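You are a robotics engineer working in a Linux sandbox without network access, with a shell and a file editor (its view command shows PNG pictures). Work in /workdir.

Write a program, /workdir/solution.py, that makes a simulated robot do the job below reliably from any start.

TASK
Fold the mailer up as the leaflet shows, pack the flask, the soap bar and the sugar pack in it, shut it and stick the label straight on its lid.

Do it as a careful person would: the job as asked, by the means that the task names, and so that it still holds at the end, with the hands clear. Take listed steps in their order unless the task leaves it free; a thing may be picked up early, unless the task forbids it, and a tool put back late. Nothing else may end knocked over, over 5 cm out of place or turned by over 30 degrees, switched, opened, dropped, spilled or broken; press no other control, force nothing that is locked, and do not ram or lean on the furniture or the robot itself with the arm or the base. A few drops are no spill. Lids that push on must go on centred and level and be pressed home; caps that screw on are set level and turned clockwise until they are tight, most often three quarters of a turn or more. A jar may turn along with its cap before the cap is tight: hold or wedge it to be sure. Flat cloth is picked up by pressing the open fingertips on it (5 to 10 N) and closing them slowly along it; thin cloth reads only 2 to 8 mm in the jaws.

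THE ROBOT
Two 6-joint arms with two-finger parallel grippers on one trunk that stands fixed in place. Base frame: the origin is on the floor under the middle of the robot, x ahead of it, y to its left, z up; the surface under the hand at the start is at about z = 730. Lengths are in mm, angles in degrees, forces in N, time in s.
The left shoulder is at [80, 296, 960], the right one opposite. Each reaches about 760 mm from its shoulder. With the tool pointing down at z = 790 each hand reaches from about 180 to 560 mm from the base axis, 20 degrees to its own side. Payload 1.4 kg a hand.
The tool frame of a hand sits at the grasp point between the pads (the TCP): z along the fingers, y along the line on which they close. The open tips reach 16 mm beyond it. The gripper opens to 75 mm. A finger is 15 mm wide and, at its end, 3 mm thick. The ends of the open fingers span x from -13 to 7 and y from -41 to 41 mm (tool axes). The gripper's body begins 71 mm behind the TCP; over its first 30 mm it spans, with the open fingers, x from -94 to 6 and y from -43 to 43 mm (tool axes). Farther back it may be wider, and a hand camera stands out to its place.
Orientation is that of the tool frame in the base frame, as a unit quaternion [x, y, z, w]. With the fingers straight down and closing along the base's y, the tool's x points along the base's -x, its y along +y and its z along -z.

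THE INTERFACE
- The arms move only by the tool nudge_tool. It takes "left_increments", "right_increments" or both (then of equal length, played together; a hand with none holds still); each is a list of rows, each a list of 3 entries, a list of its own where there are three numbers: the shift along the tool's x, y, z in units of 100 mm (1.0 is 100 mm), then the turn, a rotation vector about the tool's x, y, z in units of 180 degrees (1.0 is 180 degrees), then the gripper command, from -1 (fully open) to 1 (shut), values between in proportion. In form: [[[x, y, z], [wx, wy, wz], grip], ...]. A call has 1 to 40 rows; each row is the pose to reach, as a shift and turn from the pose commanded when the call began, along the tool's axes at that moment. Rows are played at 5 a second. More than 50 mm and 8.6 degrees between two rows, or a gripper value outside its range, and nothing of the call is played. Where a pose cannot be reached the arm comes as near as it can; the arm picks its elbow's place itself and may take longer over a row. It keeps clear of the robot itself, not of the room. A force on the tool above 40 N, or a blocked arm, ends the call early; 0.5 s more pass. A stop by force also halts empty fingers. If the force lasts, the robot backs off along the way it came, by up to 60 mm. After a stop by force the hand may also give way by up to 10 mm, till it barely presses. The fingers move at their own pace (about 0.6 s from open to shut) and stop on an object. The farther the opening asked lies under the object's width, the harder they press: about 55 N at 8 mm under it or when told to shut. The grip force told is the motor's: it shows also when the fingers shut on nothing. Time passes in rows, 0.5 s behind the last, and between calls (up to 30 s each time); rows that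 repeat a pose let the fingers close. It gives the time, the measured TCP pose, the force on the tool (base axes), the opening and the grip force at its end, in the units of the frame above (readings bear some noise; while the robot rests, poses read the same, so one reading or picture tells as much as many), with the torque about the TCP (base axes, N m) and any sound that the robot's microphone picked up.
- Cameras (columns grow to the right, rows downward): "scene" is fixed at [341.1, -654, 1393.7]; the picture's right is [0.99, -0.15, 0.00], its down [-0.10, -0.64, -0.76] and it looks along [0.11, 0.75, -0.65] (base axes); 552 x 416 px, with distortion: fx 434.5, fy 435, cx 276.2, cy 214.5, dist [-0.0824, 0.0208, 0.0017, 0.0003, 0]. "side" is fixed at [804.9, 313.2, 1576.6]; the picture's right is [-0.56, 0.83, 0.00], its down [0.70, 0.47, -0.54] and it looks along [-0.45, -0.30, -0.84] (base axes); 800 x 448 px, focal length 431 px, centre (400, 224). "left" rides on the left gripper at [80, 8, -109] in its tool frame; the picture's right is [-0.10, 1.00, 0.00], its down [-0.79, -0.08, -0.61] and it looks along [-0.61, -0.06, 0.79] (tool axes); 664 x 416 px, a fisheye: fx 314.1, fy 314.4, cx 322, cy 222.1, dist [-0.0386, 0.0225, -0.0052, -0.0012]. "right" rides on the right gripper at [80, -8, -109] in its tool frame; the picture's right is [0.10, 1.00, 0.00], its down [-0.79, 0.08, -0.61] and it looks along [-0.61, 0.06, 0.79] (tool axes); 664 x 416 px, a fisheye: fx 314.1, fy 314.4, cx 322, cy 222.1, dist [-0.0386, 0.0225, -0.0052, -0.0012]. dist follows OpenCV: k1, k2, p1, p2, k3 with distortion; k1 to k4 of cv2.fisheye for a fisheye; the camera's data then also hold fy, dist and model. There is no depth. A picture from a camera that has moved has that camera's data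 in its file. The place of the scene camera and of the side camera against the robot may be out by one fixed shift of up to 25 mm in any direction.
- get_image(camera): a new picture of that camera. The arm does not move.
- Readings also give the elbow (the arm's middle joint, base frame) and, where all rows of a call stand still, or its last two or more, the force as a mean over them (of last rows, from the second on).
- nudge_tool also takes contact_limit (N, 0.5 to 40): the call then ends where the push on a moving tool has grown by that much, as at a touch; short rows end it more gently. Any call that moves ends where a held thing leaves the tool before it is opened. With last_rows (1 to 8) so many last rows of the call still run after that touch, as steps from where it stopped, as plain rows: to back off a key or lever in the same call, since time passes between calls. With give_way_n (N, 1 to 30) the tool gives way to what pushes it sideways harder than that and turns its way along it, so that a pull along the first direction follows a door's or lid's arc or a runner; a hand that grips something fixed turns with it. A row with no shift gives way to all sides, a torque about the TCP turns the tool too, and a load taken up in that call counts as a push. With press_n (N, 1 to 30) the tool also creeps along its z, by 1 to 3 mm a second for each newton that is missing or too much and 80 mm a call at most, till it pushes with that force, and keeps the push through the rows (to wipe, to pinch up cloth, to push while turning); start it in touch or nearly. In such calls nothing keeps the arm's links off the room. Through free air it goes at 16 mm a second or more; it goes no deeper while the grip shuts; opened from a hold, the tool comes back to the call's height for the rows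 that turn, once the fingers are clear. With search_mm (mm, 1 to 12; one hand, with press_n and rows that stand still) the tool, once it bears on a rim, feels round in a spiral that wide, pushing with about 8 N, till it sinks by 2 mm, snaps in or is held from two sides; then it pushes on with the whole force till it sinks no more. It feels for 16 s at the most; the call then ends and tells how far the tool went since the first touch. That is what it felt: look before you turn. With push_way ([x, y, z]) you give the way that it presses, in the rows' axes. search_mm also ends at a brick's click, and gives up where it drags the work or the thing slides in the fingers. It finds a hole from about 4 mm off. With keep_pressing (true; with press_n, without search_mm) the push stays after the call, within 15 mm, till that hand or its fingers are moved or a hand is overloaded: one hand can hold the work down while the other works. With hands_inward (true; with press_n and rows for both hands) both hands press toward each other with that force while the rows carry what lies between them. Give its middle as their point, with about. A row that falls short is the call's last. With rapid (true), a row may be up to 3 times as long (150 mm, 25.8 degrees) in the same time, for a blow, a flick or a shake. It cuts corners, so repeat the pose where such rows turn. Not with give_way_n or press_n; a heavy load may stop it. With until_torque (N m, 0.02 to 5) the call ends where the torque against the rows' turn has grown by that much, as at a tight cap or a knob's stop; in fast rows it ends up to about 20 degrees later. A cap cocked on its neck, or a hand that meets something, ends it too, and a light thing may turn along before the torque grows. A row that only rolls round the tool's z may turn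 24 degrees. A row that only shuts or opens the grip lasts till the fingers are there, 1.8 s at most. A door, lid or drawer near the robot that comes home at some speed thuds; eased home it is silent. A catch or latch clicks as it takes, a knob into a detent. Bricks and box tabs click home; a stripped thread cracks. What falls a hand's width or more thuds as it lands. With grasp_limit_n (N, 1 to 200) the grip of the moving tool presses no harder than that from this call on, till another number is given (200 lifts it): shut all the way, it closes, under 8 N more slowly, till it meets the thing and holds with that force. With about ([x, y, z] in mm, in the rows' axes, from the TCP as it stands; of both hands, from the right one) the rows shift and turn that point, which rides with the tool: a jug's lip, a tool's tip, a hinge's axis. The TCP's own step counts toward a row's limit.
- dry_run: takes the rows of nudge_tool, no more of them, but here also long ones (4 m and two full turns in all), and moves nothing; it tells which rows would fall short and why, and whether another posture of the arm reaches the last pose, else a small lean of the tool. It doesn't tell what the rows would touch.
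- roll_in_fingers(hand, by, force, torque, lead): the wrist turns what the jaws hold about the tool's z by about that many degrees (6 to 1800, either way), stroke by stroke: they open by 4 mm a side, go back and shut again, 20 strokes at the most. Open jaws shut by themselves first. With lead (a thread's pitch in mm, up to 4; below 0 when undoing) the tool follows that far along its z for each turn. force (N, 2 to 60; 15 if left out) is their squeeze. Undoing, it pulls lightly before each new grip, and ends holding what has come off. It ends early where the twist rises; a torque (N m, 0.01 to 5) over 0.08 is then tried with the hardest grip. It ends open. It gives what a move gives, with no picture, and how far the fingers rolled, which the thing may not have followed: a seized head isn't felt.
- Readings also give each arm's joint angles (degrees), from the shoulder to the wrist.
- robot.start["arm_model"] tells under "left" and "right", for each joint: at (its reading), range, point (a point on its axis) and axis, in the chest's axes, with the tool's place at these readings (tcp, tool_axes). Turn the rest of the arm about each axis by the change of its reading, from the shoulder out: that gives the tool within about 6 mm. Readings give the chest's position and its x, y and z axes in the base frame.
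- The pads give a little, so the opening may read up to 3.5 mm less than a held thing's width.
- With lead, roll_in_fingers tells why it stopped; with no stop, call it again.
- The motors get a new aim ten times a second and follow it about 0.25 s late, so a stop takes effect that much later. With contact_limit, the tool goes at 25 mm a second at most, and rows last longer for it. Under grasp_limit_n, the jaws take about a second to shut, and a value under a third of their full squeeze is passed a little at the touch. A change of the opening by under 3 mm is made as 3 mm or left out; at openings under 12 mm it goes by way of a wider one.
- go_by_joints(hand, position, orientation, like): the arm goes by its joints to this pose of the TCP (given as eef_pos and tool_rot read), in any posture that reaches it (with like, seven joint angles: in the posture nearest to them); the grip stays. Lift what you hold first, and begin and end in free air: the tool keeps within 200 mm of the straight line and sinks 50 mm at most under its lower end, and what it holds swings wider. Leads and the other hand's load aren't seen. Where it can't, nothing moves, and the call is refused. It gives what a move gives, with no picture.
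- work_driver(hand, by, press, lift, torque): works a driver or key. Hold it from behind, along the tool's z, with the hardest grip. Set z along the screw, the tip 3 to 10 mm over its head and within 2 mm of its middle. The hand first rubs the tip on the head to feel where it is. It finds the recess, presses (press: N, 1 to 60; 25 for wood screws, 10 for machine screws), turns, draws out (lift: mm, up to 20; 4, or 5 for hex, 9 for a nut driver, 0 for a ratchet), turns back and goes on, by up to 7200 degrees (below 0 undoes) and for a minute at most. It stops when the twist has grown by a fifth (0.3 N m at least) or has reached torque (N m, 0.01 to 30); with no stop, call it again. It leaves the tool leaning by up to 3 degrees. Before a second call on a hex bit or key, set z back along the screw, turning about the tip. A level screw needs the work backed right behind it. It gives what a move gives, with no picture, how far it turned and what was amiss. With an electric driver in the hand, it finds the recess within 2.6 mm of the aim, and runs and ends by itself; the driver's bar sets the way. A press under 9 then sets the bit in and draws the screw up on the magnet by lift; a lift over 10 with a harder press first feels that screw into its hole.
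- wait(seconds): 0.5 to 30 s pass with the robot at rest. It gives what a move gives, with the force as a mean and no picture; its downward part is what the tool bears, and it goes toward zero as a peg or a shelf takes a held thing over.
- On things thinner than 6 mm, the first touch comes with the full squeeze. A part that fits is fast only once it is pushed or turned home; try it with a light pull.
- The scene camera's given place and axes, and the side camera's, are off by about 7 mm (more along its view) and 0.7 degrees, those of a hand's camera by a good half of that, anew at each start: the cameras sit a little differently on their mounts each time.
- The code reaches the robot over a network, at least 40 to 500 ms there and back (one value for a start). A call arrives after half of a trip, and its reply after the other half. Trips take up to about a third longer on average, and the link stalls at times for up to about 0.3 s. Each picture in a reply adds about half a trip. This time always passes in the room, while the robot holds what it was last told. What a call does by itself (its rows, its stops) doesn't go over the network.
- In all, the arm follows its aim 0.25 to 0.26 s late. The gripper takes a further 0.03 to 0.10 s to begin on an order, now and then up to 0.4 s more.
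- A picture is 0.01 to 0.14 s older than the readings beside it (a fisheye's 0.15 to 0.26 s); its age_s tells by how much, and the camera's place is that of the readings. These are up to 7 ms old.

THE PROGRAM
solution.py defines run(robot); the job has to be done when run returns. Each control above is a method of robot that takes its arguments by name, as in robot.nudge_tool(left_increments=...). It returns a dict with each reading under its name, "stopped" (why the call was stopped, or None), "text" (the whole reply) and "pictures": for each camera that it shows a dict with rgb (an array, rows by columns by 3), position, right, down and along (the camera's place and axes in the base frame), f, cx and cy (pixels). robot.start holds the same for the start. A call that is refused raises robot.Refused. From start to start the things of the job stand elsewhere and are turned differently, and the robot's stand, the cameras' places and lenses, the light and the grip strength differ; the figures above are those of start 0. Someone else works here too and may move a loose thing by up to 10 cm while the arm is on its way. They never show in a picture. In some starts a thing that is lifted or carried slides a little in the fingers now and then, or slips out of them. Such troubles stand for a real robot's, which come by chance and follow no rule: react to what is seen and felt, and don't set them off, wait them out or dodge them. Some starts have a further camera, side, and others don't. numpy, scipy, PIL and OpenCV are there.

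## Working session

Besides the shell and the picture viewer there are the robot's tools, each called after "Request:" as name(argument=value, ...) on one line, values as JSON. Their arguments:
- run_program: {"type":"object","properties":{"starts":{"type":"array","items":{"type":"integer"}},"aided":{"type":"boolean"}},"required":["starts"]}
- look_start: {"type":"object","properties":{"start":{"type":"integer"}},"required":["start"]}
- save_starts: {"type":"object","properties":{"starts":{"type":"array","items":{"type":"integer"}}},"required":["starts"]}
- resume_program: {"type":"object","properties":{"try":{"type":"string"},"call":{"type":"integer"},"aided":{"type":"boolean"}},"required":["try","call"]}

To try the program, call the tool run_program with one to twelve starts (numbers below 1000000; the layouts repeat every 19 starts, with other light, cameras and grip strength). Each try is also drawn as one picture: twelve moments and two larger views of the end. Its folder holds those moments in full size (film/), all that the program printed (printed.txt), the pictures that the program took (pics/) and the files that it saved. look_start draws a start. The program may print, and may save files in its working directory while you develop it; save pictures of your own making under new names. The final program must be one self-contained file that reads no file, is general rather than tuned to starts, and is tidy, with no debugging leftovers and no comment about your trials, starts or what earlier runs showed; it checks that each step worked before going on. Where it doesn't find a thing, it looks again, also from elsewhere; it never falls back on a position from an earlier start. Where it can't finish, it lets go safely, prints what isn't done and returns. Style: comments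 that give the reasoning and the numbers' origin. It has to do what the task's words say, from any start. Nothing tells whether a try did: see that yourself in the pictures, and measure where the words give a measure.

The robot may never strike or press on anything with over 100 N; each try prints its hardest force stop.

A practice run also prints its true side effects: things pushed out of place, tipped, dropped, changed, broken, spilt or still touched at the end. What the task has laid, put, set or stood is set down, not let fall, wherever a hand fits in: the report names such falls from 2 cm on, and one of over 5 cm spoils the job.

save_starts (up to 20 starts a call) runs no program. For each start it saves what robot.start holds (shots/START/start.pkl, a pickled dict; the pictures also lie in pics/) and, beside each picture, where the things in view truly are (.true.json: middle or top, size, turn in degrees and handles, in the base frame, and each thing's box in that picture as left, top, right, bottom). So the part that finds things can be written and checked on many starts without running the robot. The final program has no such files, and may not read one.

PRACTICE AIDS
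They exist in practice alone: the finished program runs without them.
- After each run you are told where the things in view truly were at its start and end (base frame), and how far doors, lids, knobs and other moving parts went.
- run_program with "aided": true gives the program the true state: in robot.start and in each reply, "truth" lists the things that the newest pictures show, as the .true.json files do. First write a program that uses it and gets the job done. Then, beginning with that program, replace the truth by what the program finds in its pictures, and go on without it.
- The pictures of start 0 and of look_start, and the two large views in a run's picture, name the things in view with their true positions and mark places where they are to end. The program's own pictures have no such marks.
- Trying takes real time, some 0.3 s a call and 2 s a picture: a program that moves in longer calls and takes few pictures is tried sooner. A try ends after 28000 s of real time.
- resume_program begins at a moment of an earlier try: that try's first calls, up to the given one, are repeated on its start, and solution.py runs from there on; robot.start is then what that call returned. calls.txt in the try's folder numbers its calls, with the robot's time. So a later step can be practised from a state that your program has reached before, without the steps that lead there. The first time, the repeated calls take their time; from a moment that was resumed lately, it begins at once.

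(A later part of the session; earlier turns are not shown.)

```bash
cd /workdir && cat src/pack.py
```

```text
# ---------------------------------------------------------------- goods and label

def nearer(T):
    """The hand on the side of this pose."""
    return HANDS[int(T[1, 3] < 0)]


class Packer(Folder):
    """The steps that find and move things."""
    margin = 22         # mm between the card and the items on the table
    aside = 430         # mm to either side within which the table is sure to bear an item
    held = None         # the thing that is being carried, the hand and its grip
    lifted = None       # the item that was picked up last
    missed = np.eye(4)  # where a thing was last looked for in vain

    # Poses of the left hand (the right one's mirror them) from which it looks over the table: x, y, height, pitch.
    # The second set is for what the first has not shown.
    OVERVIEWS = (((290, 330, 215, -12), (430, 300, 220, 5)), ((330, 180, 240, 0), (340, 450, 230, -5), (480, 400, 200, 15)))

    def survey(self, names):
        """Find these things, wherever they are on the table."""
        x, y = self.tracker.M[:2, 3]
        pictures = [self.picture('scene')]
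        for views in self.OVERVIEWS:
            for hand, s in zip(HANDS, (1, -1)):
                for ahead, aside, height, pitch in views:
                    T = pose([ahead, s * aside + y / 2, TABLE + height], upright(180, pitch))
                    if self.rate(hand, [(T, 75)], cards=[self.card()]) > 0:
                        self.travel(hand, T, 75)
                        pictures.append(self.picture(hand))
                self.park(hand)
            found = {name: find_anywhere(pictures, name, [(x + 130, y + 330), (x + 130, y - 330)]) for name in names}
            self.things.update({name: Block(T, BOUNDS[name]) for name, (score, T) in found.items() if score > 0.6})
            names = [name for name, (score, _) in found.items() if score <= 0.6]
            if not names:
                return
        raise Failure(f'the {names[0]} is not to be seen')

    def find_leaflet(self):
        """The leaflet stands close behind the blank and leans back by 35 degrees. If neither hand sees it there, it is not in the way."""
        guess = pose(self.tracker.M[:3, 3] + [370, 0, 0], rot('z', -90))
        for hand in (nearer(guess), other(nearer(guess))):
            picture = self.peer(hand, guess[:3, 3], slants=(50, 58))
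            score, T = match(picture, LEAFLET_FOOT, guess, 160, 3, np.arange(-30, 30.1, 2))
            self.park(hand)
            if score > 0.3:
                self.things['leaflet'] = Block(T @ pose(R=rot('x', 55)), ((-250, 0, -150), (250, 325, 0)))
                return

    def peer(self, hand, point, height=210, slants=(10, 30, 45)):
        """A picture of this point from so far above."""
        def place(slant, bearing):
            eye = point + height * (UP + np.tan(np.radians(slant)) * rot('z', bearing)[:, 0])
            # Pitched so, the camera sees the point between the fingertips and the picture's edge.
            return pose(eye, upright(bearing, slant - 20)) @ pose([-80, 0, 109])

        def rating(*option):
            T = place(*option)
            return min(self.rate(hand, [(T, 75)]), self.spare(self.posture(hand, T, 75), card=card) / 15)

        card = self.card()
        option = self.choose([(slant, bearing) for slant in slants for bearing in (180, 140, 220, 100, 260)], rating, 'a view')
        self.park(other(hand))
        with contextlib.suppress(Stopped):      # a view from a little short of the place will do
            self.travel(hand, place(*option), None if self.held and self.held[1] == hand else 75)
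        return self.picture(hand)

    def locate(self, name):
        """Have a close look at a thing, which may have been moved by 100 mm. Glare can hide it from one view,
        so each look is from elsewhere; after two in vain the whole table is searched."""
        for k, slants in enumerate(((10, 30, 45), (35, 45), (20, 30, 45), (45, 35), (0, 20, 40))):
            thing = self.things[name]
            picture = self.peer(nearer(thing.T), thing.T[:3, 3], slants=slants)
            score, T = find(picture, LOOKS[name], thing.T, 130)
            if score > (0.35 if near(T, thing.T, 12, 8) else 0.55):
                moved, thing.T = gap(thing.T, T)[0], square_up(picture, T) if name == 'label' else T
                if moved < 30:
                    return
            elif k % 2:
                self.survey([name])
        raise Failure(f'the {name} cannot be made out')

    def verify(self, hand, name):
        """Make sure that a thing is still there, now that the hand has come to it. If it was missed
        at this very place before and has been found there again, it is the hand's shadow that hides it."""
        thing, missed = self.things[name], self.missed
        score, T = match(self.picture(hand), LOOKS[name], thing.T, 30, 2, np.arange(-16, 16.1, 4))
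        if score < 0.2 or not near(T, thing.T, 14, 10):
            self.missed = thing.T
            self.check(near(missed, thing.T, 8, 6), f'the {name} is no longer where it was')

    # ------------------------------------------------------------ sliding

    def slide(self, name, goal):
        """Press two fingertips on an item and draw it to the goal. They hold twice as well as the table (friction 0.7 against 0.35)."""
        def place(bearing, pitch, t):
            return between(T, goal, t) @ pose([-3, 0, 0], upright(bearing, pitch)) @ pose([-5 * np.sign(pitch), 0, -16])

        def rating(hand, *touch):
            keys = [(place(*touch, t), opening, TIP) for t in (0, 1)] + [(pose(50 * UP) @ place(*touch, t), opening) for t in (0, 1)]
            return self.rate(hand, keys, cards=[card] * 4, but=[name])

        T, card, opening, force = self.things[name].T, self.card(), 24, 6
        hand, *touch = self.choose([(hand, bearing, pitch) for pitch in (0, 25, 45, -20) for hand in (nearer(T), other(nearer(T)))
                                    for bearing in range(-90, 270, 45)], rating, f'the {name}')
        self.park(other(hand))
        self.travel(hand, pose(50 * UP) @ place(*touch, 0), opening)
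        self.verify(hand, name)
        self.creep(hand, place(*touch, 0), 36 * UP)
        self.go(hand, place(*touch, 0), push=-force * UP)
        way = unit(place(*touch, 1)[:3, 3] - place(*touch, 0)[:3, 3])
        self.go(hand, *[place(*touch, t) for t in (0.25, 0.5, 0.75, 1)], speed=8, push=force * (0.3 * way - UP))
        self.go(hand, place(*touch, 1))
        self.go(hand, pose(50 * UP) @ place(*touch, 1))

    def sweep(self, site):
        """The mailer's poses on its way to the site: straight, or round a corner if the feeder is in the way."""
        M = self.tracker.M
        shift = site[:3, 3] - M[:3, 3]
        ways = [[between(A, B, t) for A, B in ((M, corner), (corner, site)) for t in (0.5, 1)]
                for corner in (between(M, site, 0.5), pose(shift * [0, 1, 0]) @ M, pose(shift) @ M, pose(-shift) @ site)]
        return self.best(ways, lambda *way: min(map(self.clearance, way[:-1])) / 4)[0]

    def shift(self, site):
        """Draw the mailer to the site by a panel that stands."""
        self.clear_way(self.sweep(site))
        if not near(self.tracker.M, site, 7, 2.5):
            move = site @ inv(self.tracker.M)
            hand = self.hold_front(HANDS, (30, 65), move) if self.tracker.angles['front'] > 66 else self.hold_ear(move)
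            self.go(hand, *[M @ inv(self.tracker.M) @ self.here(hand) for M in self.sweep(site)], speed=8)
            self.tracker.put(site)
            self.let_go(hand)
            self.look(hand, 'scene', moved=8)

    def work_area(self, sites):
        """The card's points as the mailer passes these poses. While its sides are open, the hands need the whole flat blank's room."""
        angles = self.tracker.angles if self.tracker.angles['left outer'] > 80 else {}
        return np.vstack([card_points(M, angles) for M in sites])

    def clear_way(self, sites):
        """Slide aside the items that lie where the mailer is to go."""
        self.clear(self.work_area(sites), ITEMS)

    def clear(self, area, names):
        for name in 3 * names:
            if name in self.things and self.things[name].distance(area).min() < self.margin:
                self.locate(name)
                if self.things[name].distance(area).min() < self.margin:
                    self.set_aside(name, area, names)

    def set_aside(self, name, area, movable, suits=lambda goal: 1):
        """Slide an item, by the shortest free way, to a place that lies off this area and suits.
        Where there is none, the other movable items make room first."""
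        thing, card, tree = self.things[name], self.card(), cKDTree(area)
        movable = tuple(one for one in movable if one != name)

        def room(T, but):
            points = apply(T, thing.skin())
            return min(card.query(points, distance_upper_bound=60)[0].min(),
                       *[one.distance(points).min() for key, one in self.things.items() if key not in (name, *but)])

        def rating(goal, but=()):
            score = (tree.query(apply(goal, thing.skin()), distance_upper_bound=90)[0].min() - self.margin - 6) / 15
            if score > 0:
                score = min(score, (room(goal, but) - 12) / 8)
            if score < 0 or min(room(T, but) for T in way(goal)) < min(room(thing.T, but) - 2, 8):
                return -1
            return min(score, suits(goal))

        def way(goal):
            return [between(thing.T, goal, t) for t in np.linspace(0.1, 1, 10)]

        x, y = thing.T[:2, 3]
        goals = [pose(thing.T[:3, 3] + length * rot('z', heading)[:, 0], rot('z', turn) @ thing.T[:3, :3])
                 for length in range(30, 260, 25) for turn in (0, 35, -35, 70, -70) for heading in range(0, 360, 20)]
        goals = [(T,) for T in goals if min(x - 5, 290) < T[0, 3] < 570 and 130 < T[1, 3] * np.sign(y) < self.aside]      # within reach
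        (goal,), score = self.best(goals, rating)
        if score < 0:
            goal, = self.choose(goals, lambda T: rating(T, movable), f'a free place for the {name}')
            self.clear(np.vstack([area] + [apply(T, thing.skin()) for T in way(goal)[2:]]), movable)
        self.slide(name, goal)
        thing.T = goal
        self.locate(name)

    # ------------------------------------------------------------ packing

    # Where each item goes in the box (X, Y), and how far it leans as it is set down: the fingers
    # thicken by 20 degrees towards the hand and would else meet the side walls.
    BERTHS = {'soap bar': (54, 10, -15), 'sugar pack': (-53, 10, 15), 'flask': (0, 5, 0)}
    # From which end the hand comes, and how far it is pitched to keep its body off the standing lid.
    GRIPS = ((1, 33), (-1, 33), (1, 40), (-1, 40))

    @staticmethod
    def grip(way, pitch):
        """The hand's pose in an item's frame, with the jaws across its width."""
        return pose([0, 0, -9], upright(90 + 90 * way, pitch)) @ pose([0, 0, -11])

    def berth(self, name, way, pitch):
        (X, Y, lean), (_, half, height) = self.BERTHS[name], np.abs(BOUNDS[name][0])
        item = pose([X, Y, CARD + abs(sin(lean)) * half], rot('y', lean) @ rot('z', 90 * way)) @ pose(height * UP)
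        return self.tracker.M @ item @ self.grip(way, pitch)

    def rate_grip(self, name, T, card, *grip):
        T = T @ self.grip(*grip)
        return min(self.rate(nearer(T), [(T, 70), (pose(60 * UP) @ T, 70)], cards=[card] * 2, but=[name]),
                   card.query(apply(T, both(ROUGH_FINGER, 70)), distance_upper_bound=30)[0].min() / 10 - 1)

    def rate_berth(self, hand, name, *grip):
        return self.rate(hand, [(self.berth(name, *grip), 50)], but=ITEMS)

    def take(self, name):
        """Pick an item up, after sliding it to a better place if need be."""
        def ease(T):
            return max(self.rate_grip(name, T, card, *grip) for grip in self.GRIPS) - 0.15

        card = self.card()
        self.locate(name)
        for _ in range(3):
            if ease(self.things[name].T) < 0:
                self.set_aside(name, self.work_area([self.tracker.M]), ITEMS, ease)
        thing = self.things[name]
        hand = nearer(thing.T)
        grip = self.choose(self.GRIPS, lambda *grip: min(self.rate_grip(name, thing.T, card, *grip), self.rate_berth(hand, name, *grip)),
                           f'the {name}')
        arm, T = self.arms[hand], thing.T @ self.grip(*grip)
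        self.travel(hand, pose(60 * UP) @ T, 70)
        self.verify(hand, name)
        self.creep(hand, T, 40 * UP)
        self.go(hand, T, opening=0, grasp_limit_n=10, hold=8)       # gentle enough for a light carton
        self.check(abs(arm.width - 2 * thing.high[1]) < 5, f'the {name} is not properly in the jaws')
        arm.load, self.held, self.lifted = apply(inv(self.grip(*grip)), thing.skin()), (name, hand, grip), name
        self.go(hand, pose(50 * UP) @ T, speed=10)

    def unload(self):
        self.held = None
        for arm in self.arms.values():
            arm.load = np.zeros((0, 3))

    def put_back(self):
        """Set the item that is being carried down where it was taken, unless it has slipped out."""
        name, hand, grip = self.held
        if self.arms[hand].width > 35 and self.arms[hand].squeeze > 3:
            T = self.things[name].T @ self.grip(*grip)
            self.travel(hand, pose(50 * UP) @ T)
            self.go(hand, T, speed=8)
            self.unload()
            self.let_go(hand, 70)
        self.unload()

    def lies_in_box(self, hand, name):
        middle = self.tracker.M @ pose([0, 0, CARD - BOUNDS[name][0][2]])
        for slants in ((15, 25, 35), (30, 40)):
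            score, T = find(self.peer(hand, middle[:3, 3], 240, slants), LOOKS[name], middle, 90, CARD_COLOUR)
            if score > 0.4 and np.all(np.abs(apply(inv(middle), T[:3, 3])[:2]) < (82, 42)):
                return True
        return False

    def pack(self, name):
        """Put an item into the box. One that has slipped out of the jaws may have landed there."""
        hand = nearer(self.things[name].T)
        if self.lifted != name or not self.lies_in_box(hand, name):
            self.take(name)
            self.set_in(*self.held)
            self.check(self.lies_in_box(hand, name), f'the {name} does not lie in the box')
        del self.things[name]

    def set_in(self, name, hand, grip):
        arm, X = self.arms[hand], self.BERTHS[name][0]

        def above(Y, share=1.0):
            return share * self.tracker.M[:3, :3] @ [-X / 3, Y, 85]

        self.approach(hand, lambda: pose(above(-5)) @ self.berth(name, *grip))
        T = self.berth(name, *grip)
        self.creep(hand, T, above(-5, 0.6))
        self.check(arm.width > 35, f'the {name} has slipped out of the jaws')
        self.unload()
        self.go(hand, T, push=-2 * UP)
        T = pose(6 * self.tracker.M[:3, 1]) @ T
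        self.go(hand, T, speed=3)
        self.go(hand, T, opening=arm.width + 7, hold=4)
        self.go(hand, pose(above(-25)) @ T, speed=12)
        self.look(hand, moved=4)

    # ------------------------------------------------------------ the label

    LABEL_SPOT = np.array([12, 3, 64.0])        # the leaflet has it a little right of the lid's middle
    # The camera's side, and the hand's lean to the front and pitch. The more it leans, the less the label is bent.
    LABEL_GRIPS = [(bearing, lean, pitch) for lean in (50, 42, 35, 28, 23) for bearing, pitch in ((0, 0), (180, 0), (180, -30), (180, -44))]

    @staticmethod
    def lower_tip(grip, opening):
        bearing, _, pitch = grip
        return np.array([5 * np.sign(pitch), cos(bearing) * opening / 2, 16])

    def peeling_path(self, grip):
        """The hand's poses and openings. The lower fingertip gets under the half of the label that stands out from the feeder, and
        lifts it about the peel bar (at Y = -2) into the pads' plane. Jaws that closed on it as it lies would wring it off the bar."""
        bearing, lean, pitch = grip
        L, R, wide = self.things['label'].T, rot('x', lean) @ upright(bearing, pitch), min(31 / sin(lean), 75)
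        steps = (-35, -18, wide), (-16, -18, wide), (-15, -2, 20), (-8, 5.5, 0)
        return [(L @ pose([0, Y, Z], R) @ pose(-self.lower_tip(grip, opening)), opening) for Y, Z, opening in steps]

    def laying_pose(self, grip, Y, Z, opening=0, lean=45):
        """The lower fingertip this far from where it holds the laid label."""
        bearing, _, pitch = grip
        R = rot('x', min(lean, 45 - abs(pitch) / 4)) @ upright(bearing, pitch)
        return self.at(self.LABEL_SPOT + [0, Y - 12, Z], R, self.lower_tip(grip, opening))

    def pinning_pose(self, grip, opening):
        """The hand leaning back a little, so that the upper fingertip stands on the laid label."""
        return self.laying_pose(grip, -opening * cos(8), opening * sin(8), opening, -8)

    def choose_label_grip(self):
        def rating(*grip):
            keys = self.peeling_path(grip)
            keys += [(pose(60 * UP) @ T, opening) for T, opening in keys[::3]]
            keys += [(self.laying_pose(grip, 7, 70), 0), (self.laying_pose(grip, 0, 3), 0),
                     (self.pinning_pose(grip, 0), 0), (self.pinning_pose(grip, 45), 45)]
            return self.rate(nearer(self.things['label'].T), keys, cards=[card] * len(keys), but=['label'])

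        card = self.card()
        return self.choose(self.LABEL_GRIPS, rating, 'the label')

    def take_label(self):
        """Pinch the label's free edge and peel it off the feeder."""
        self.locate('label')
        L, grip = self.things['label'].T, self.choose_label_grip()
        hand, (path, openings) = nearer(L), zip(*self.peeling_path(grip))
        self.travel(hand, pose(60 * UP) @ path[0], openings[0])
        self.verify(hand, 'label')
        self.creep(hand, path[0], 30 * UP)
        self.go(hand, *path, opening=openings, speed=3, grasp_limit_n=200, hold=4)
        self.go(hand, pose(28 * UP - 18 * L[:3, 1]) @ path[-1], speed=4)
        self.held = 'label', hand, grip
        self.go(hand, pose(60 * UP) @ path[-1])

    def lay_label(self, hand, grip):
        """Let the far edge touch first and lower the label on to the lid. It sticks to the lower finger and
        would swing about on it, so the upper one pins it down before the jaws open."""
        self.approach(hand, lambda: self.laying_pose(grip, 7, 70))
        self.creep(hand, self.laying_pose(grip, 7, 25), 30 * UP)
        self.go(hand, self.laying_pose(grip, 2, 12), self.laying_pose(grip, 0, 4), speed=4)
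        self.unload()
        self.go(hand, self.laying_pose(grip, 0, 3), push=-2.5 * UP)
        self.go(hand, self.laying_pose(grip, 0, 2, 0, 20), self.pinning_pose(grip, 0), push=-4 * UP, speed=6)
        for opening in (0, 45):
            self.go(hand, self.pinning_pose(grip, opening), opening=[opening], push=-7 * UP, speed=4, hold=4)
        self.go(hand, self.here(hand))
        self.go(hand, self.laying_pose(grip, -45, 30, 45, 15), speed=8)

    def find_label(self, hand):
        """The label's pose on the lid."""
        for slants in ((10, 30, 45), (35, 45)):
            picture = self.peer(hand, apply(self.tracker.M, self.LABEL_SPOT), 190, slants)
            self.look(hand)
            score, T = find(picture, LOOKS['label'][1:], self.tracker.M @ pose(self.LABEL_SPOT), 60, CARD_COLOUR)
            if score > 0.7:
                return square_up(picture, T)
        raise Failure('the label is not to be seen on the lid')

    def press_label(self, L):
        """Press the label down all over, a fingertip's width at a time. Rubbing would drag the box along."""
        spots = [(X * way, Y) for Y, way in ((0, 1), (-16, -1), (16, 1)) for X in (0, 17, 34, -17, -34)]

        def place(bearing, pitch, spot):
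            return L @ pose([*spot, 0], upright(bearing, pitch)) @ pose([-5 * np.sign(pitch), 0, -16])

        def rating(hand, *touch):
            corners = [place(*touch, (X, Y)) for X in (-34, 34) for Y in (-16, 16)]
            return self.rate(hand, [(T, 0, TIP) for T in corners] + [(pose(30 * UP) @ T, 0) for T in corners])

        hand, *touch = self.choose([(hand, bearing, pitch) for pitch in (0, 20, 40) for hand in (nearer(L), other(nearer(L)))
                                    for bearing in (-90, 0, 180, 90)], rating, 'the laid label')
        self.park(other(hand))
        self.travel(hand, pose(30 * UP) @ place(*touch, spots[0]), 0)
        for spot in spots:
            T = place(*touch, spot)
            self.go(hand, pose(15 * UP) @ T, T, speed=8)
            self.go(hand, T, push=-7 * UP)
            self.go(hand, T, pose(15 * UP) @ T, speed=5)
```

```bash
cd /workdir && cat src/job.py
```

```text
# ---------------------------------------------------------------- the job

def descend(cost, starts):
    """Go downhill on a grid from the best of the starts; returns the cost and the point that is reached.
    cost(point, limit) need not count beyond the limit."""
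    best, least, tried = None, np.inf, set()

    def improves(point):
        nonlocal best, least
        value = least if point in tried else cost(point, least)
        tried.add(point)
        if value >= least:
            return False
        best, least = point, value
        return True

    for start in starts:
        improves(start)
    ways = sorted(np.array(list(np.ndindex(3, 3, 3))) - 1, key=np.linalg.norm)
    for size in (4, 2, 1):
        # Steps along one axis come first; slanting ones only where much is still amiss.
        while any(improves(tuple(best + size * way)) for way in ways if np.abs(way).sum() == 1 or least > 0.7):
            pass
    return least, best


class Job(Packer):
    """The stages of the job. Each first brings the mailer to a site, then does what is still to do, and checks it."""

    SET = {'front': 76, 'tuck': 55, 'left wing': 88, 'right wing': 88}      # at these angles a crease is done with, and stays

    def lacks(self, crease, least=None):
        return self.tracker.angles[crease] < (least or self.SET.get(crease, np.inf))

    def require(self, crease, least=None):
        self.check(not self.lacks(crease, least), f'the {crease} panel stands at only {self.tracker.angles[crease]:.0f} degrees')

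    def find_things(self):
        self.survey(list(LOOKS))
        self.aside = max(self.aside, *[abs(self.things[name].T[1, 3]) + 70 for name in ITEMS])
        self.find_leaflet()
        self.locate('label')

    def raise_panel(self, site, name, least, peak):
        if self.lacks(name, least):
            self.shift(site)
            self.fold_flat(name, least, peak)

    def raise_first_ear(self):
        """Till an ear stands there is no hold to move the blank by, so the one comes first that lies better."""
        def ease(name):
            return self.best(self.prise_options(name), lambda *option: self.rate_prise(name, 178, card, *option))[1]

        self.clear_way([self.tracker.M])
        card = self.card()
        self.fold_flat(max([side + ' back ear' for side in HANDS], key=ease), 90, 178)

    def straighten_front(self, site):
        self.shift(site)
        self.set_front()
        self.require('front')

    def crease_end(self, site, side):
        self.shift(site)
        holder = self.hold_front([other(side)], [72], pitches=[34])       # more upright, it is in the other hand's way
        for _ in range(2):
            if self.lacks(side + ' front ear', 85):
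                self.fold_front_ear(side)
        self.require(side + ' front ear', 80)
        if self.lacks(side + ' outer', 15):
            self.raise_side(side)
        self.require(side + ' outer', 15)
        for _ in range(2):
            if self.lacks(side + ' top', 30):
                self.break_top(side)
        self.require(side + ' top', 30)
        self.let_go(holder)

    def fold_body(self, site):
        """Raise the back wall, which does not stand by itself, and roll the left side over the ears."""
        if self.lacks('left outer', 75):
            self.clear_way([site])
            # While the lid lies flat, the leaflet may keep the blank short of its site.
            self.shift(max((pose([-back, 0, 0]) @ site for back in range(0, 100, 5)), key=lambda M: min(self.clearance(M), 8)))
            self.park('left')
            self.raise_back('left', site)
            self.require('back', 78)
        if self.clicks < 2:
            self.hold_back_ear('right')
            self.close_side('left', 2)
            self.let_go('right', 30, 40, 50)
            self.look('right', moved=4, changed={'right outer': 18, 'right inner': 25}, spread=5)

    def fold_right_side(self, site):
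        if self.clicks < 4:
            self.shift(site)
            self.hold_side('left')
            self.close_side('right', 4)
            self.let_go('left', 30)
        for hand in HANDS:
            self.park(hand)
        self.look('scene', moved=3, changed={'lid': 0}, spread=2)

    def load(self, site, name):
        if name in self.things:
            self.shift(site)
            self.pack(name)

    def fold_flaps(self, site):
        self.shift(site)
        if self.lacks('tuck') or self.lacks('right wing'):
            self.hold_lid('left')
            if self.lacks('tuck', 35):
                self.turn_tuck('right')
            if self.lacks('tuck'):
                self.fold_tuck('right')
            if self.lacks('right wing'):
                self.fold_wing('right')
            self.let_go('left', 35, 85)
        self.require('tuck')
        self.require('right wing')

    def fold_left_wing(self, site):
        if self.lacks('left wing'):
            self.shift(site)
            self.hold_front(['right'], [45, 60])
            self.go('right', self.here('right'), push=-6 * UP)
            self.fold_wing('left')
            self.let_go('right')
        self.require('left wing')

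    def close(self, site):
        if self.lacks('lid', 30):
            self.shift(site)
            self.park('right')
            self.shut('left', self.NIP + self.SHUT)
        elif self.lacks('lid', 85):
            self.back_up('right')
            self.shut('left', self.SHUT_ANEW)
        self.require('lid', 85)
        self.tracker.fix(self.tracker.loose)
        self.choose_label_grip()        # the shut box cannot be shifted, so its site has to suit the label too

    def put_label_on(self):
        if not self.held:
            self.take_label()
        _, hand, grip = self.held
        self.lay_label(hand, grip)
        self.find_label(hand)

    def stick_label(self):
        hand = nearer(self.tracker.M)
        self.press_label(self.find_label(hand))
        askew = wrap(2 * yaw(inv(self.find_label(hand)) @ self.tracker.M)) / 2      # its two ends look much alike
        self.check(abs(askew) < 10, f'the label lies {askew:.0f} degrees askew')

    # ------------------------------------------------------------ choosing the site

    def best_site(self, stage, *args):
        """The mailer's pose at which a stage has room, found by rehearsing it. Moving it or an item costs a little too."""
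        def site(step):
            return pose(M[:3, 3] + [10 * step[0], 10 * step[1], 0], rot('z', yaw(M) + 3 * step[2]))

        def cost(step, limit):
            area = self.work_area([site(step)])
            items = sum(np.clip(1 - self.things[name].distance(area).min() / 35, 0, 0.3) for name in ITEMS if name in self.things)
            rehearsal = Rehearsal(self, limit)
            rehearsal.want = 0.4 * items + 0.1 * any(step) + 0.012 * np.linalg.norm(step) + (site(step)[1, 3] / 250) ** 4
            with contextlib.suppress(Outdone):
                getattr(rehearsal, stage)(site(step), *args)
            return rehearsal.want

        def seeds(turn, *places):
            return [tuple(np.rint([(x - M[0, 3]) / 10, (y - M[1, 3]) / 10, wrap(turn - yaw(M)) / 3]).astype(int))
                    for x in (360, 330, 300) for y in places or (0, M[1, 3], 90, -90)]

        # The arms work best square to the mailer, with its middle about 360 mm ahead. On a crowded table the search begins anew.
        M, found = self.tracker.M, []
        for starts in (seeds(-90) + [(0, 0, 0)], seeds(-90, 180, -180), seeds(-90), seeds(-62), seeds(-118)):
            found.append(descend(cost, starts))
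            if min(found)[0] < min(0.8 * len(found), 2):
                break
        return site(min(found)[1])

    # ------------------------------------------------------------ from stage to stage

    def withdraw(self):
        """Set down a carried item, let go of the card and take both hands away."""
        for hand, arm in self.arms.items():
            if arm.adrift:
                self.anchor(hand)
            if len(arm.load):
                self.put_back()
            if self.spare(self.posture(hand), card=self.card()) < 0:
                with contextlib.suppress(Failure):
                    self.let_go(hand, min(arm.width + 28, 75), 80)
        for hand in HANDS:
            self.park(hand)

    def review(self):
        """After a mishap, look at the mailer from both sides. Till a side is locked, the back wall sinks when it is let go."""
        sunk = {'back': 38, **side_angles('left', SPRUNG)} if self.clicks < 2 and not self.lacks('back', 45) else None
        for hand, otherwise in zip(HANDS, (sunk, None)):
            doubtful = {name: angle for name, angle in self.tracker.loose.items() if self.lacks(name)}
            self.peer(hand, self.tracker.M[:3, 3], 300, (30, 45))
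            self.look(hand, 'scene', moved=15, changed=doubtful, spread=5, otherwise=otherwise)

    def perform(self, stage, *args):
        if stage in AT_A_SITE:
            args = self.best_site(stage, *args), *args
        getattr(self, stage)(*args)

    def attempt(self, what, stage, *args):
        """Do a stage; after a failure get clear, look again and take it up anew. Tells whether it is done."""
        for again in range(4):
            self.margin = Job.margin + 10 * again
            try:
                if again:
                    self.withdraw()
                    if self.things:
                        self.review()
                self.perform(stage, *args)
                return True
            except (Failure, self.robot.Refused) as trouble:
                print(f'Trouble with {what}: {trouble}')
        return False


class Outdone(Exception):
    """A better site is known than the one that is being rehearsed."""


class Rehearsal(Job):
    """Goes through a stage on the model alone, and adds up how short of room its steps are."""

    def __init__(self, job, limit):
        self.arms, self.tracker, self.clicks = copy.deepcopy((job.arms, job.tracker, job.clicks))
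        self.things = {name: thing for name, thing in job.things.items() if name not in ITEMS}
        self.hands = {name: nearer(thing.T) for name, thing in job.things.items()}
        self.want, self.limit = 0, limit

    def note(self, score):
        self.want += max(0.55 - score, 0) ** 2 + 6 * max(-0.1 - score, 0)
        if self.want > self.limit:
            raise Outdone

    def choose(self, options, rating, what, least=None):
        option, score = self.best(options, rating)
        self.note(score)
        return option

    def go(self, hand, *path, opening=None, push=None, point=TIP, **_):
        arm = self.arms[hand]
        arm.goal = arm.q = arm.solve(path[-1], 1)
        arm.told = arm.goal if push is None else arm.goal + arm.give(arm.goal, push, point)
        if opening is not None:
            arm.opening = arm.width = np.ravel(opening)[-1]
        self.note(0.45 + min(self.spare(self.posture(hand), touching=True) / 15, arm.leeway(arm.goal) / 10))

    def travel(self, hand, T, opening=None):
        self.go(hand, T, opening=opening)

    def creep(self, hand, T, back):
        self.go(hand, T)

    def look(self, *names, changed=None, **_):
        self.tracker.loosen(0, changed or {})

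    def check(self, condition, trouble):
        pass

    def dwell(self):
        pass

    def clear_way(self, sites):
        pass

    def sweep(self, site):
        return [site]

    def shift(self, site):
        self.note(self.clearance(site) / 6 - 0.8)
        super().shift(site)
        self.tracker.put(site)

    def press_tabs(self, side, forces, clicks):
        self.go(side, self.here(side), push=-0.85 * max(forces) * UP)

    def draw_down(self, side, Y):
        pass

    def press_home(self, side, X, clicks):
        super().press_home(side, X, clicks)
        self.clicks = clicks

    def fold_flat(self, name, least, peak):
        for rest in (0, least - 12):
            self.look(changed={name: rest})
            self.prise(name, peak)

    def load(self, site, name):
        self.shift(site)
        self.choose(self.GRIPS, lambda *grip: self.rate_berth(self.hands[name], name, *grip), name)


STAGES = (('finding the mailer', 'find_mailer'),
          ('finding the goods and the label', 'find_things'),
          ('creasing a back ear', 'raise_first_ear'),
          *[(f'creasing the {side} back ear', 'raise_panel', side + ' back ear', 90, 178) for side in HANDS],
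          *[(f'creasing the {side} inner wall', 'raise_panel', side + ' inner', 60, 118) for side in HANDS],
          ('raising the front wall', 'raise_panel', 'front', 70, 150),
          ('setting the front wall upright', 'straighten_front'),
          *[(f'creasing the {side} end', 'crease_end', side) for side in HANDS],
          ('raising the back wall and rolling the left side', 'fold_body'),
          ('rolling the right side', 'fold_right_side'),
          *[(f'packing the {name}', 'load', name) for name in ITEMS],
          ('folding the tuck flap and the right wing', 'fold_flaps'),
          ('folding the left wing', 'fold_left_wing'),
          ('shutting the lid', 'close'),
          ('laying the label on the lid', 'put_label_on'),
          ('pressing the label down', 'stick_label'))
AT_A_SITE = ('raise_panel', 'straighten_front', 'crease_end', 'fold_body', 'fold_right_side', 'load', 'fold_flaps', 'fold_left_wing', 'close')


def run(robot):
    job, stages = Job(robot), list(STAGES)
    while stages and job.attempt(*stages[0]):
        del stages[0]
    try:
        job.withdraw()
    except (Failure, robot.Refused) as trouble:
        print(f'The hands may not be clear: {trouble}')
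    print('Not done: ' + '; '.join(what for what, *_ in stages) if stages else 'Done.')
```

```bash
cd /workdir && sed -n 455,619p src/fold.py
```

```text
                return self.park(side)
        raise Failure(f'the tabs of the {side} side do not click home')

    # ------------------------------------------------------------ the lid

    def lid_pose(self, spot, heading, flip, ahead=0):
        """As pinch_pose on the lid, but with the tips at the spot and the jaws' middle this far ahead of the card."""
        return self.pinch_pose('lid', spot, heading, flip) @ pose([0, flip * ahead, -8])

    def hold_lid(self, hand):
        """Pinch across a flat wing's crease, below the reach of the tuck flap."""
        s = SIDES[hand]

        def place(height, slope, flip):
            return self.lid_pose((s * 74, height), 90 + s * (90 + slope), flip)

        def rating(*option):
            return self.rate(hand, [(place(*option) @ pose([0, 0, -85]), 40), (place(*option), 40)], cards=[self.card()] * 2)

        option = self.choose([(160, 25, s), (168, 25, -s), (160, 15, s), (168, 40, -s)], rating, 'the lid')
        self.park(other(hand))
        self.pinch(hand, lambda: place(*option), back=85)

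    # The front fingertip's way over a flap: how far beyond the crease and ahead of the lid it is (mm),
    # and its push in these two directions (N). The creases take about 0.3 and 0.1 N m.
    TUCK = ((70, 30, 0, 0), (38, 30, 0, 0), (25, 36, 0, 0), (10, 39, -2, 0), (0, 40, -4.5, 0), (-5, 40, -5.5, 0))
    WING = ((72, -18, 0, 0), (40, -18, 0, 0), (35, 20, -1.3, 2.2), (20, 35, -2.2, 1.3), (0, 40, -2.5, 0), (-20, 35, -2.2, -1.3), (-38, 35, 0, 0))

    def fold_flap(self, hand, name, grips, way, peak=None):
        """One finger pushes a flap over and the jaws slide astride the fold; closing, they bring it to the peak angle.
        A grip is the place along the crease, and the fingers' heading and flip."""
        panel, width, depth = PANELS[name], 44, 38

        def place(along, heading, flip, beyond, ahead, opening=width):
            slope = abs(np.tan(np.radians(heading))) if 'wing' in name else 0      # a wing is too narrow to be crossed aslant
            spot = panel.at + beyond * panel.out + (along + slope * beyond) * np.abs(panel.axis)
            return self.lid_pose(spot[:2], heading, flip, ahead - opening / 2)

        def rating(*grip):
            worth = 1 if grip[2] == SIDES[hand] else 0.35       # flipped, the wrist is nearly locked and the camera is behind the lid
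            return min(worth, self.rate(hand, [(place(*grip, *way[k][:2]), width) for k in (0, 1, -1)], self.posture(other(hand)),
                                        [self.card()] * 2 + [self.card({name: 140})]))

        grip = self.choose(grips, rating, f'the {name}')
        self.approach(hand, lambda: place(*grip, *way[0][:2]), width)
        lid = panel_poses(self.tracker.M, self.tracker.angles)['lid'][:3, :3]
        for beyond, ahead, outwards, forwards in way[1:]:
            self.go(hand, place(*grip, beyond, ahead), speed=6, push=lid @ (outwards * panel.out + forwards * UP))
        if peak:
            shut = CARD + depth * np.tan(np.radians(180 - peak))
            self.go(hand, place(*grip, -depth, shut - CARD / 2, shut), opening=[shut], speed=5, grasp_limit_n=200, hold=4)
        self.dwell()
        if peak:
            self.go(hand, place(*grip, -30, 65, 75), place(*grip, 25, 65, 75), opening=[75, 75], speed=8)
        else:
            self.go(hand, place(*grip, 20, 38), place(*grip, 60, 34), speed=8)

    def turn_tuck(self, hand):
        """A push from behind would move the soft arms sooner than this long crease, so the flap is first turned in a pinch."""
        s = SIDES[hand]

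        def place(pitch, angle):
            return self.pinch_pose('tuck', (s * 50, 275), -90 - s * pitch, s, {'tuck': angle})

        def rating(pitch):
            return self.rate(hand, [(place(pitch, 0) @ pose([0, 0, -65]), 40), (place(pitch, 80), 3)], self.posture(other(hand)))

        pitch, = self.choose([(55,), (45,), (35,)], rating, 'the tuck flap')
        self.pinch(hand, lambda: place(pitch, self.tracker.angles['tuck']))
        self.go(hand, *[place(pitch, angle) for angle in np.linspace(self.tracker.angles['tuck'], 80, 5)[1:]], speed=8)
        self.dwell()
        self.go(hand, place(pitch, 62), place(pitch, 46), speed=8)
        self.let_go(hand)
        self.look(hand, moved=4, changed={'tuck': 46})

    def fold_tuck(self, hand):
        s = SIDES[hand]
        self.fold_flap(hand, 'tuck', [(s * 50, -90 - s * pitch, s) for pitch in (40, 50, 60)], self.TUCK)
        self.look(hand, moved=4, changed={'tuck': 64, 'lid': 0}, spread=4)

    def fold_wing(self, side):
        s = SIDES[side]
        self.fold_flap(side, side + ' wing', [(Y, 90 + s * (90 + slope), flip * s) for Y, slope, flip in
                                              ((170, 10, 1), (175, 20, 1), (180, 18, -1))], self.WING, 160)
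        self.look(side, moved=4, changed={side + ' wing': 96, 'lid': 0}, spread=2, otherwise={side + ' wing': 12})

    # The angles of lid and tuck flap, the hand's lean towards the front, its opening, and its push to the back and upwards (N).
    NIP = ((7, 68, 0, 54, -0.4, -1), (8, 84, -3, 54, 0, -2.6), (8, 98, -6, 54, 0.7, -4.3), (8, 110, -9, 54, 1.7, -5.4),
           (9, 112, -9, 38, 1.6, -5.4))
    SHUT = ((19, 112, -9, 38, 0.8, -5), (32, 112, 2, 38, 1, -3.6), (45, 112, 14, 38, 1.1, -2.8), (58, 112, 26, 38, 1.2, -2.4),
            (67, 112, 34, 38, 1.2, -2.2))
    # A lid that has been down once rests at 53 degrees and no longer bears against the jaws; the push then has to aim at its hinge.
    SHUT_ANEW = ((58, 76, 14, 66, 1.4, -0.7), (56, 88, 16, 66, 3, -1), (52, 100, 18, 66, 4.4, -1.4), (50, 112, 18, 60, 5.4, -1.8),
                 (50, 112, 18, 40, 5.4, -1.8), (58, 112, 26, 40, 5.2, -1.4), (67, 112, 34, 40, 5, -1))

    def back_up(self, hand):
        """Set the shut fingers against the back wall, just under the hinge."""
        def place(lean, pitch, Y=72, Z=48):
            return self.at((SIDES[hand] * 18, Y, Z), rot('x', lean) @ upright(-90 + SIDES[hand] * 90, pitch))

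        def rating(*option):
            return self.rate(hand, [(place(*option, 90, 110), 0), (place(*option), 0)], cards=[self.card()] * 2)

        option = self.choose([(lean, pitch) for lean in (-25, -15, -5) for pitch in (50, 40, 60)], rating, 'the back wall')
        self.park(other(hand))
        self.approach(hand, lambda: place(*option, 90, 110), 0)
        self.go(hand, place(*option, 85))
        self.go(hand, place(*option, 65), speed=6, push=-1.5 * self.tracker.M[:3, 1])

    def shut(self, hand, steps):
        """Only the tuck flap's spring keeps the lid shut, so it is folded no further than it must be to pass the front wall.
        One fingertip pushes it down, the jaws nip the fold, and so they lead it into the box."""
        s = SIDES[hand]

        def jaws(pitch, lean, opening):
            """The hand's axes, and its front and back fingertip."""
            R = rot('x', lean) @ upright(-90 + s * 90, pitch)
            return R, *[[5, way * np.sign(R[1, 1]) * opening / 2, 16] for way in (-1, 1)]

        def spot(name, beyond, lid, tuck=0):
            return apply(panel_poses(np.eye(4), {'back': 90, 'lid': lid, 'tuck': tuck})[name], [0, PANELS['tuck'].at[1] + beyond, 0])

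        def place(pitch, lid, tuck, lean, opening):
            R, front, _ = jaws(pitch, lean, opening)
            return self.at(spot('tuck', 36, lid, tuck), R, front)

        def first(pitch):
            return place(pitch, self.tracker.angles['lid'], min(self.tracker.angles['tuck'], 78), 0, 54)

        def rating(pitch):
            return self.rate(hand, [(pose(30 * UP) @ first(pitch), 54)] + [(place(pitch, *step[:4]), 40) for step in steps[::3]],
                             self.posture(other(hand)))

        def felt(tip):
            """The lid's angle, if this fingertip rests on it."""
            _, Y, Z = apply(inv(self.tracker.M) @ self.arms[hand].true_pose(), tip) - HINGE
            return np.degrees(np.arctan2(-Y, Z))

        pitch, = self.choose([(20,), (30,), (40,), (50,)], rating, 'the lid')
        self.approach(hand, lambda: pose(30 * UP) @ first(pitch), 54)
        self.creep(hand, first(pitch), 30 * UP)
        ahead = 0       # degrees; a stiff crease holds the soft arm back, so the aim runs on by what the lid lacks
        for lid, tuck, lean, opening, *push in steps:
            _, front, back = jaws(pitch, lean, opening)
            self.go(hand, place(pitch, lid + ahead, tuck, lean, opening), opening=[opening], speed=6,
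                    push=self.tracker.M[:3, :3] @ [0, *push], point=front, grasp_limit_n=200)
            if lid > 40 >= opening:
                ahead = np.clip(ahead + lid - felt(back), 0, 20)
        # The back fingertip takes over and presses the lid home, but not one that has slipped from the jaws: that would tip the box.
        for lid, lean, force in ((70 + ahead, 30, 2.5), (73 + ahead, -10, 3), (90, -10, 5), (90, -10, 10)):
            if felt(back) > 55:
                R, _, back = jaws(pitch, lean, 60)
                self.go(hand, self.at(spot('lid', -34, lid), R, back), opening=[60], speed=6, push=-force * UP, point=back)
                self.park(other(hand))      # once the flap is let go, the box needs no backing
        self.dwell()
        # A wing that has landed on an item holds the lid 15 mm up. That is hard to see from above, but the finger feels it.
        for aside in (3, -3, 3, -3):
            if 68 < felt(back) < 83:
                self.go(hand, self.here(hand), push=-3 * UP, point=back)
                self.go(hand, self.here(hand), push=self.tracker.M[:3, :3] @ [aside, 0, -14], point=back, hold=8)
        reached, T = felt(back), self.arms[hand].true_pose()
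        self.go(hand, T, opening=[75])
        self.go(hand, pose((TABLE + 205 - T[2, 3]) * UP) @ T, speed=10)
        lid, tuck = (91, 88) if reached > 83 else (77, 99) if reached > 68 else (max(reached - 38, 0), 66)
        self.look(hand, 'scene', moved=8, changed={'lid': lid, 'tuck': tuck}, spread=1 if reached > 68 else 5, otherwise={'lid': 53, 'tuck': 66})
```

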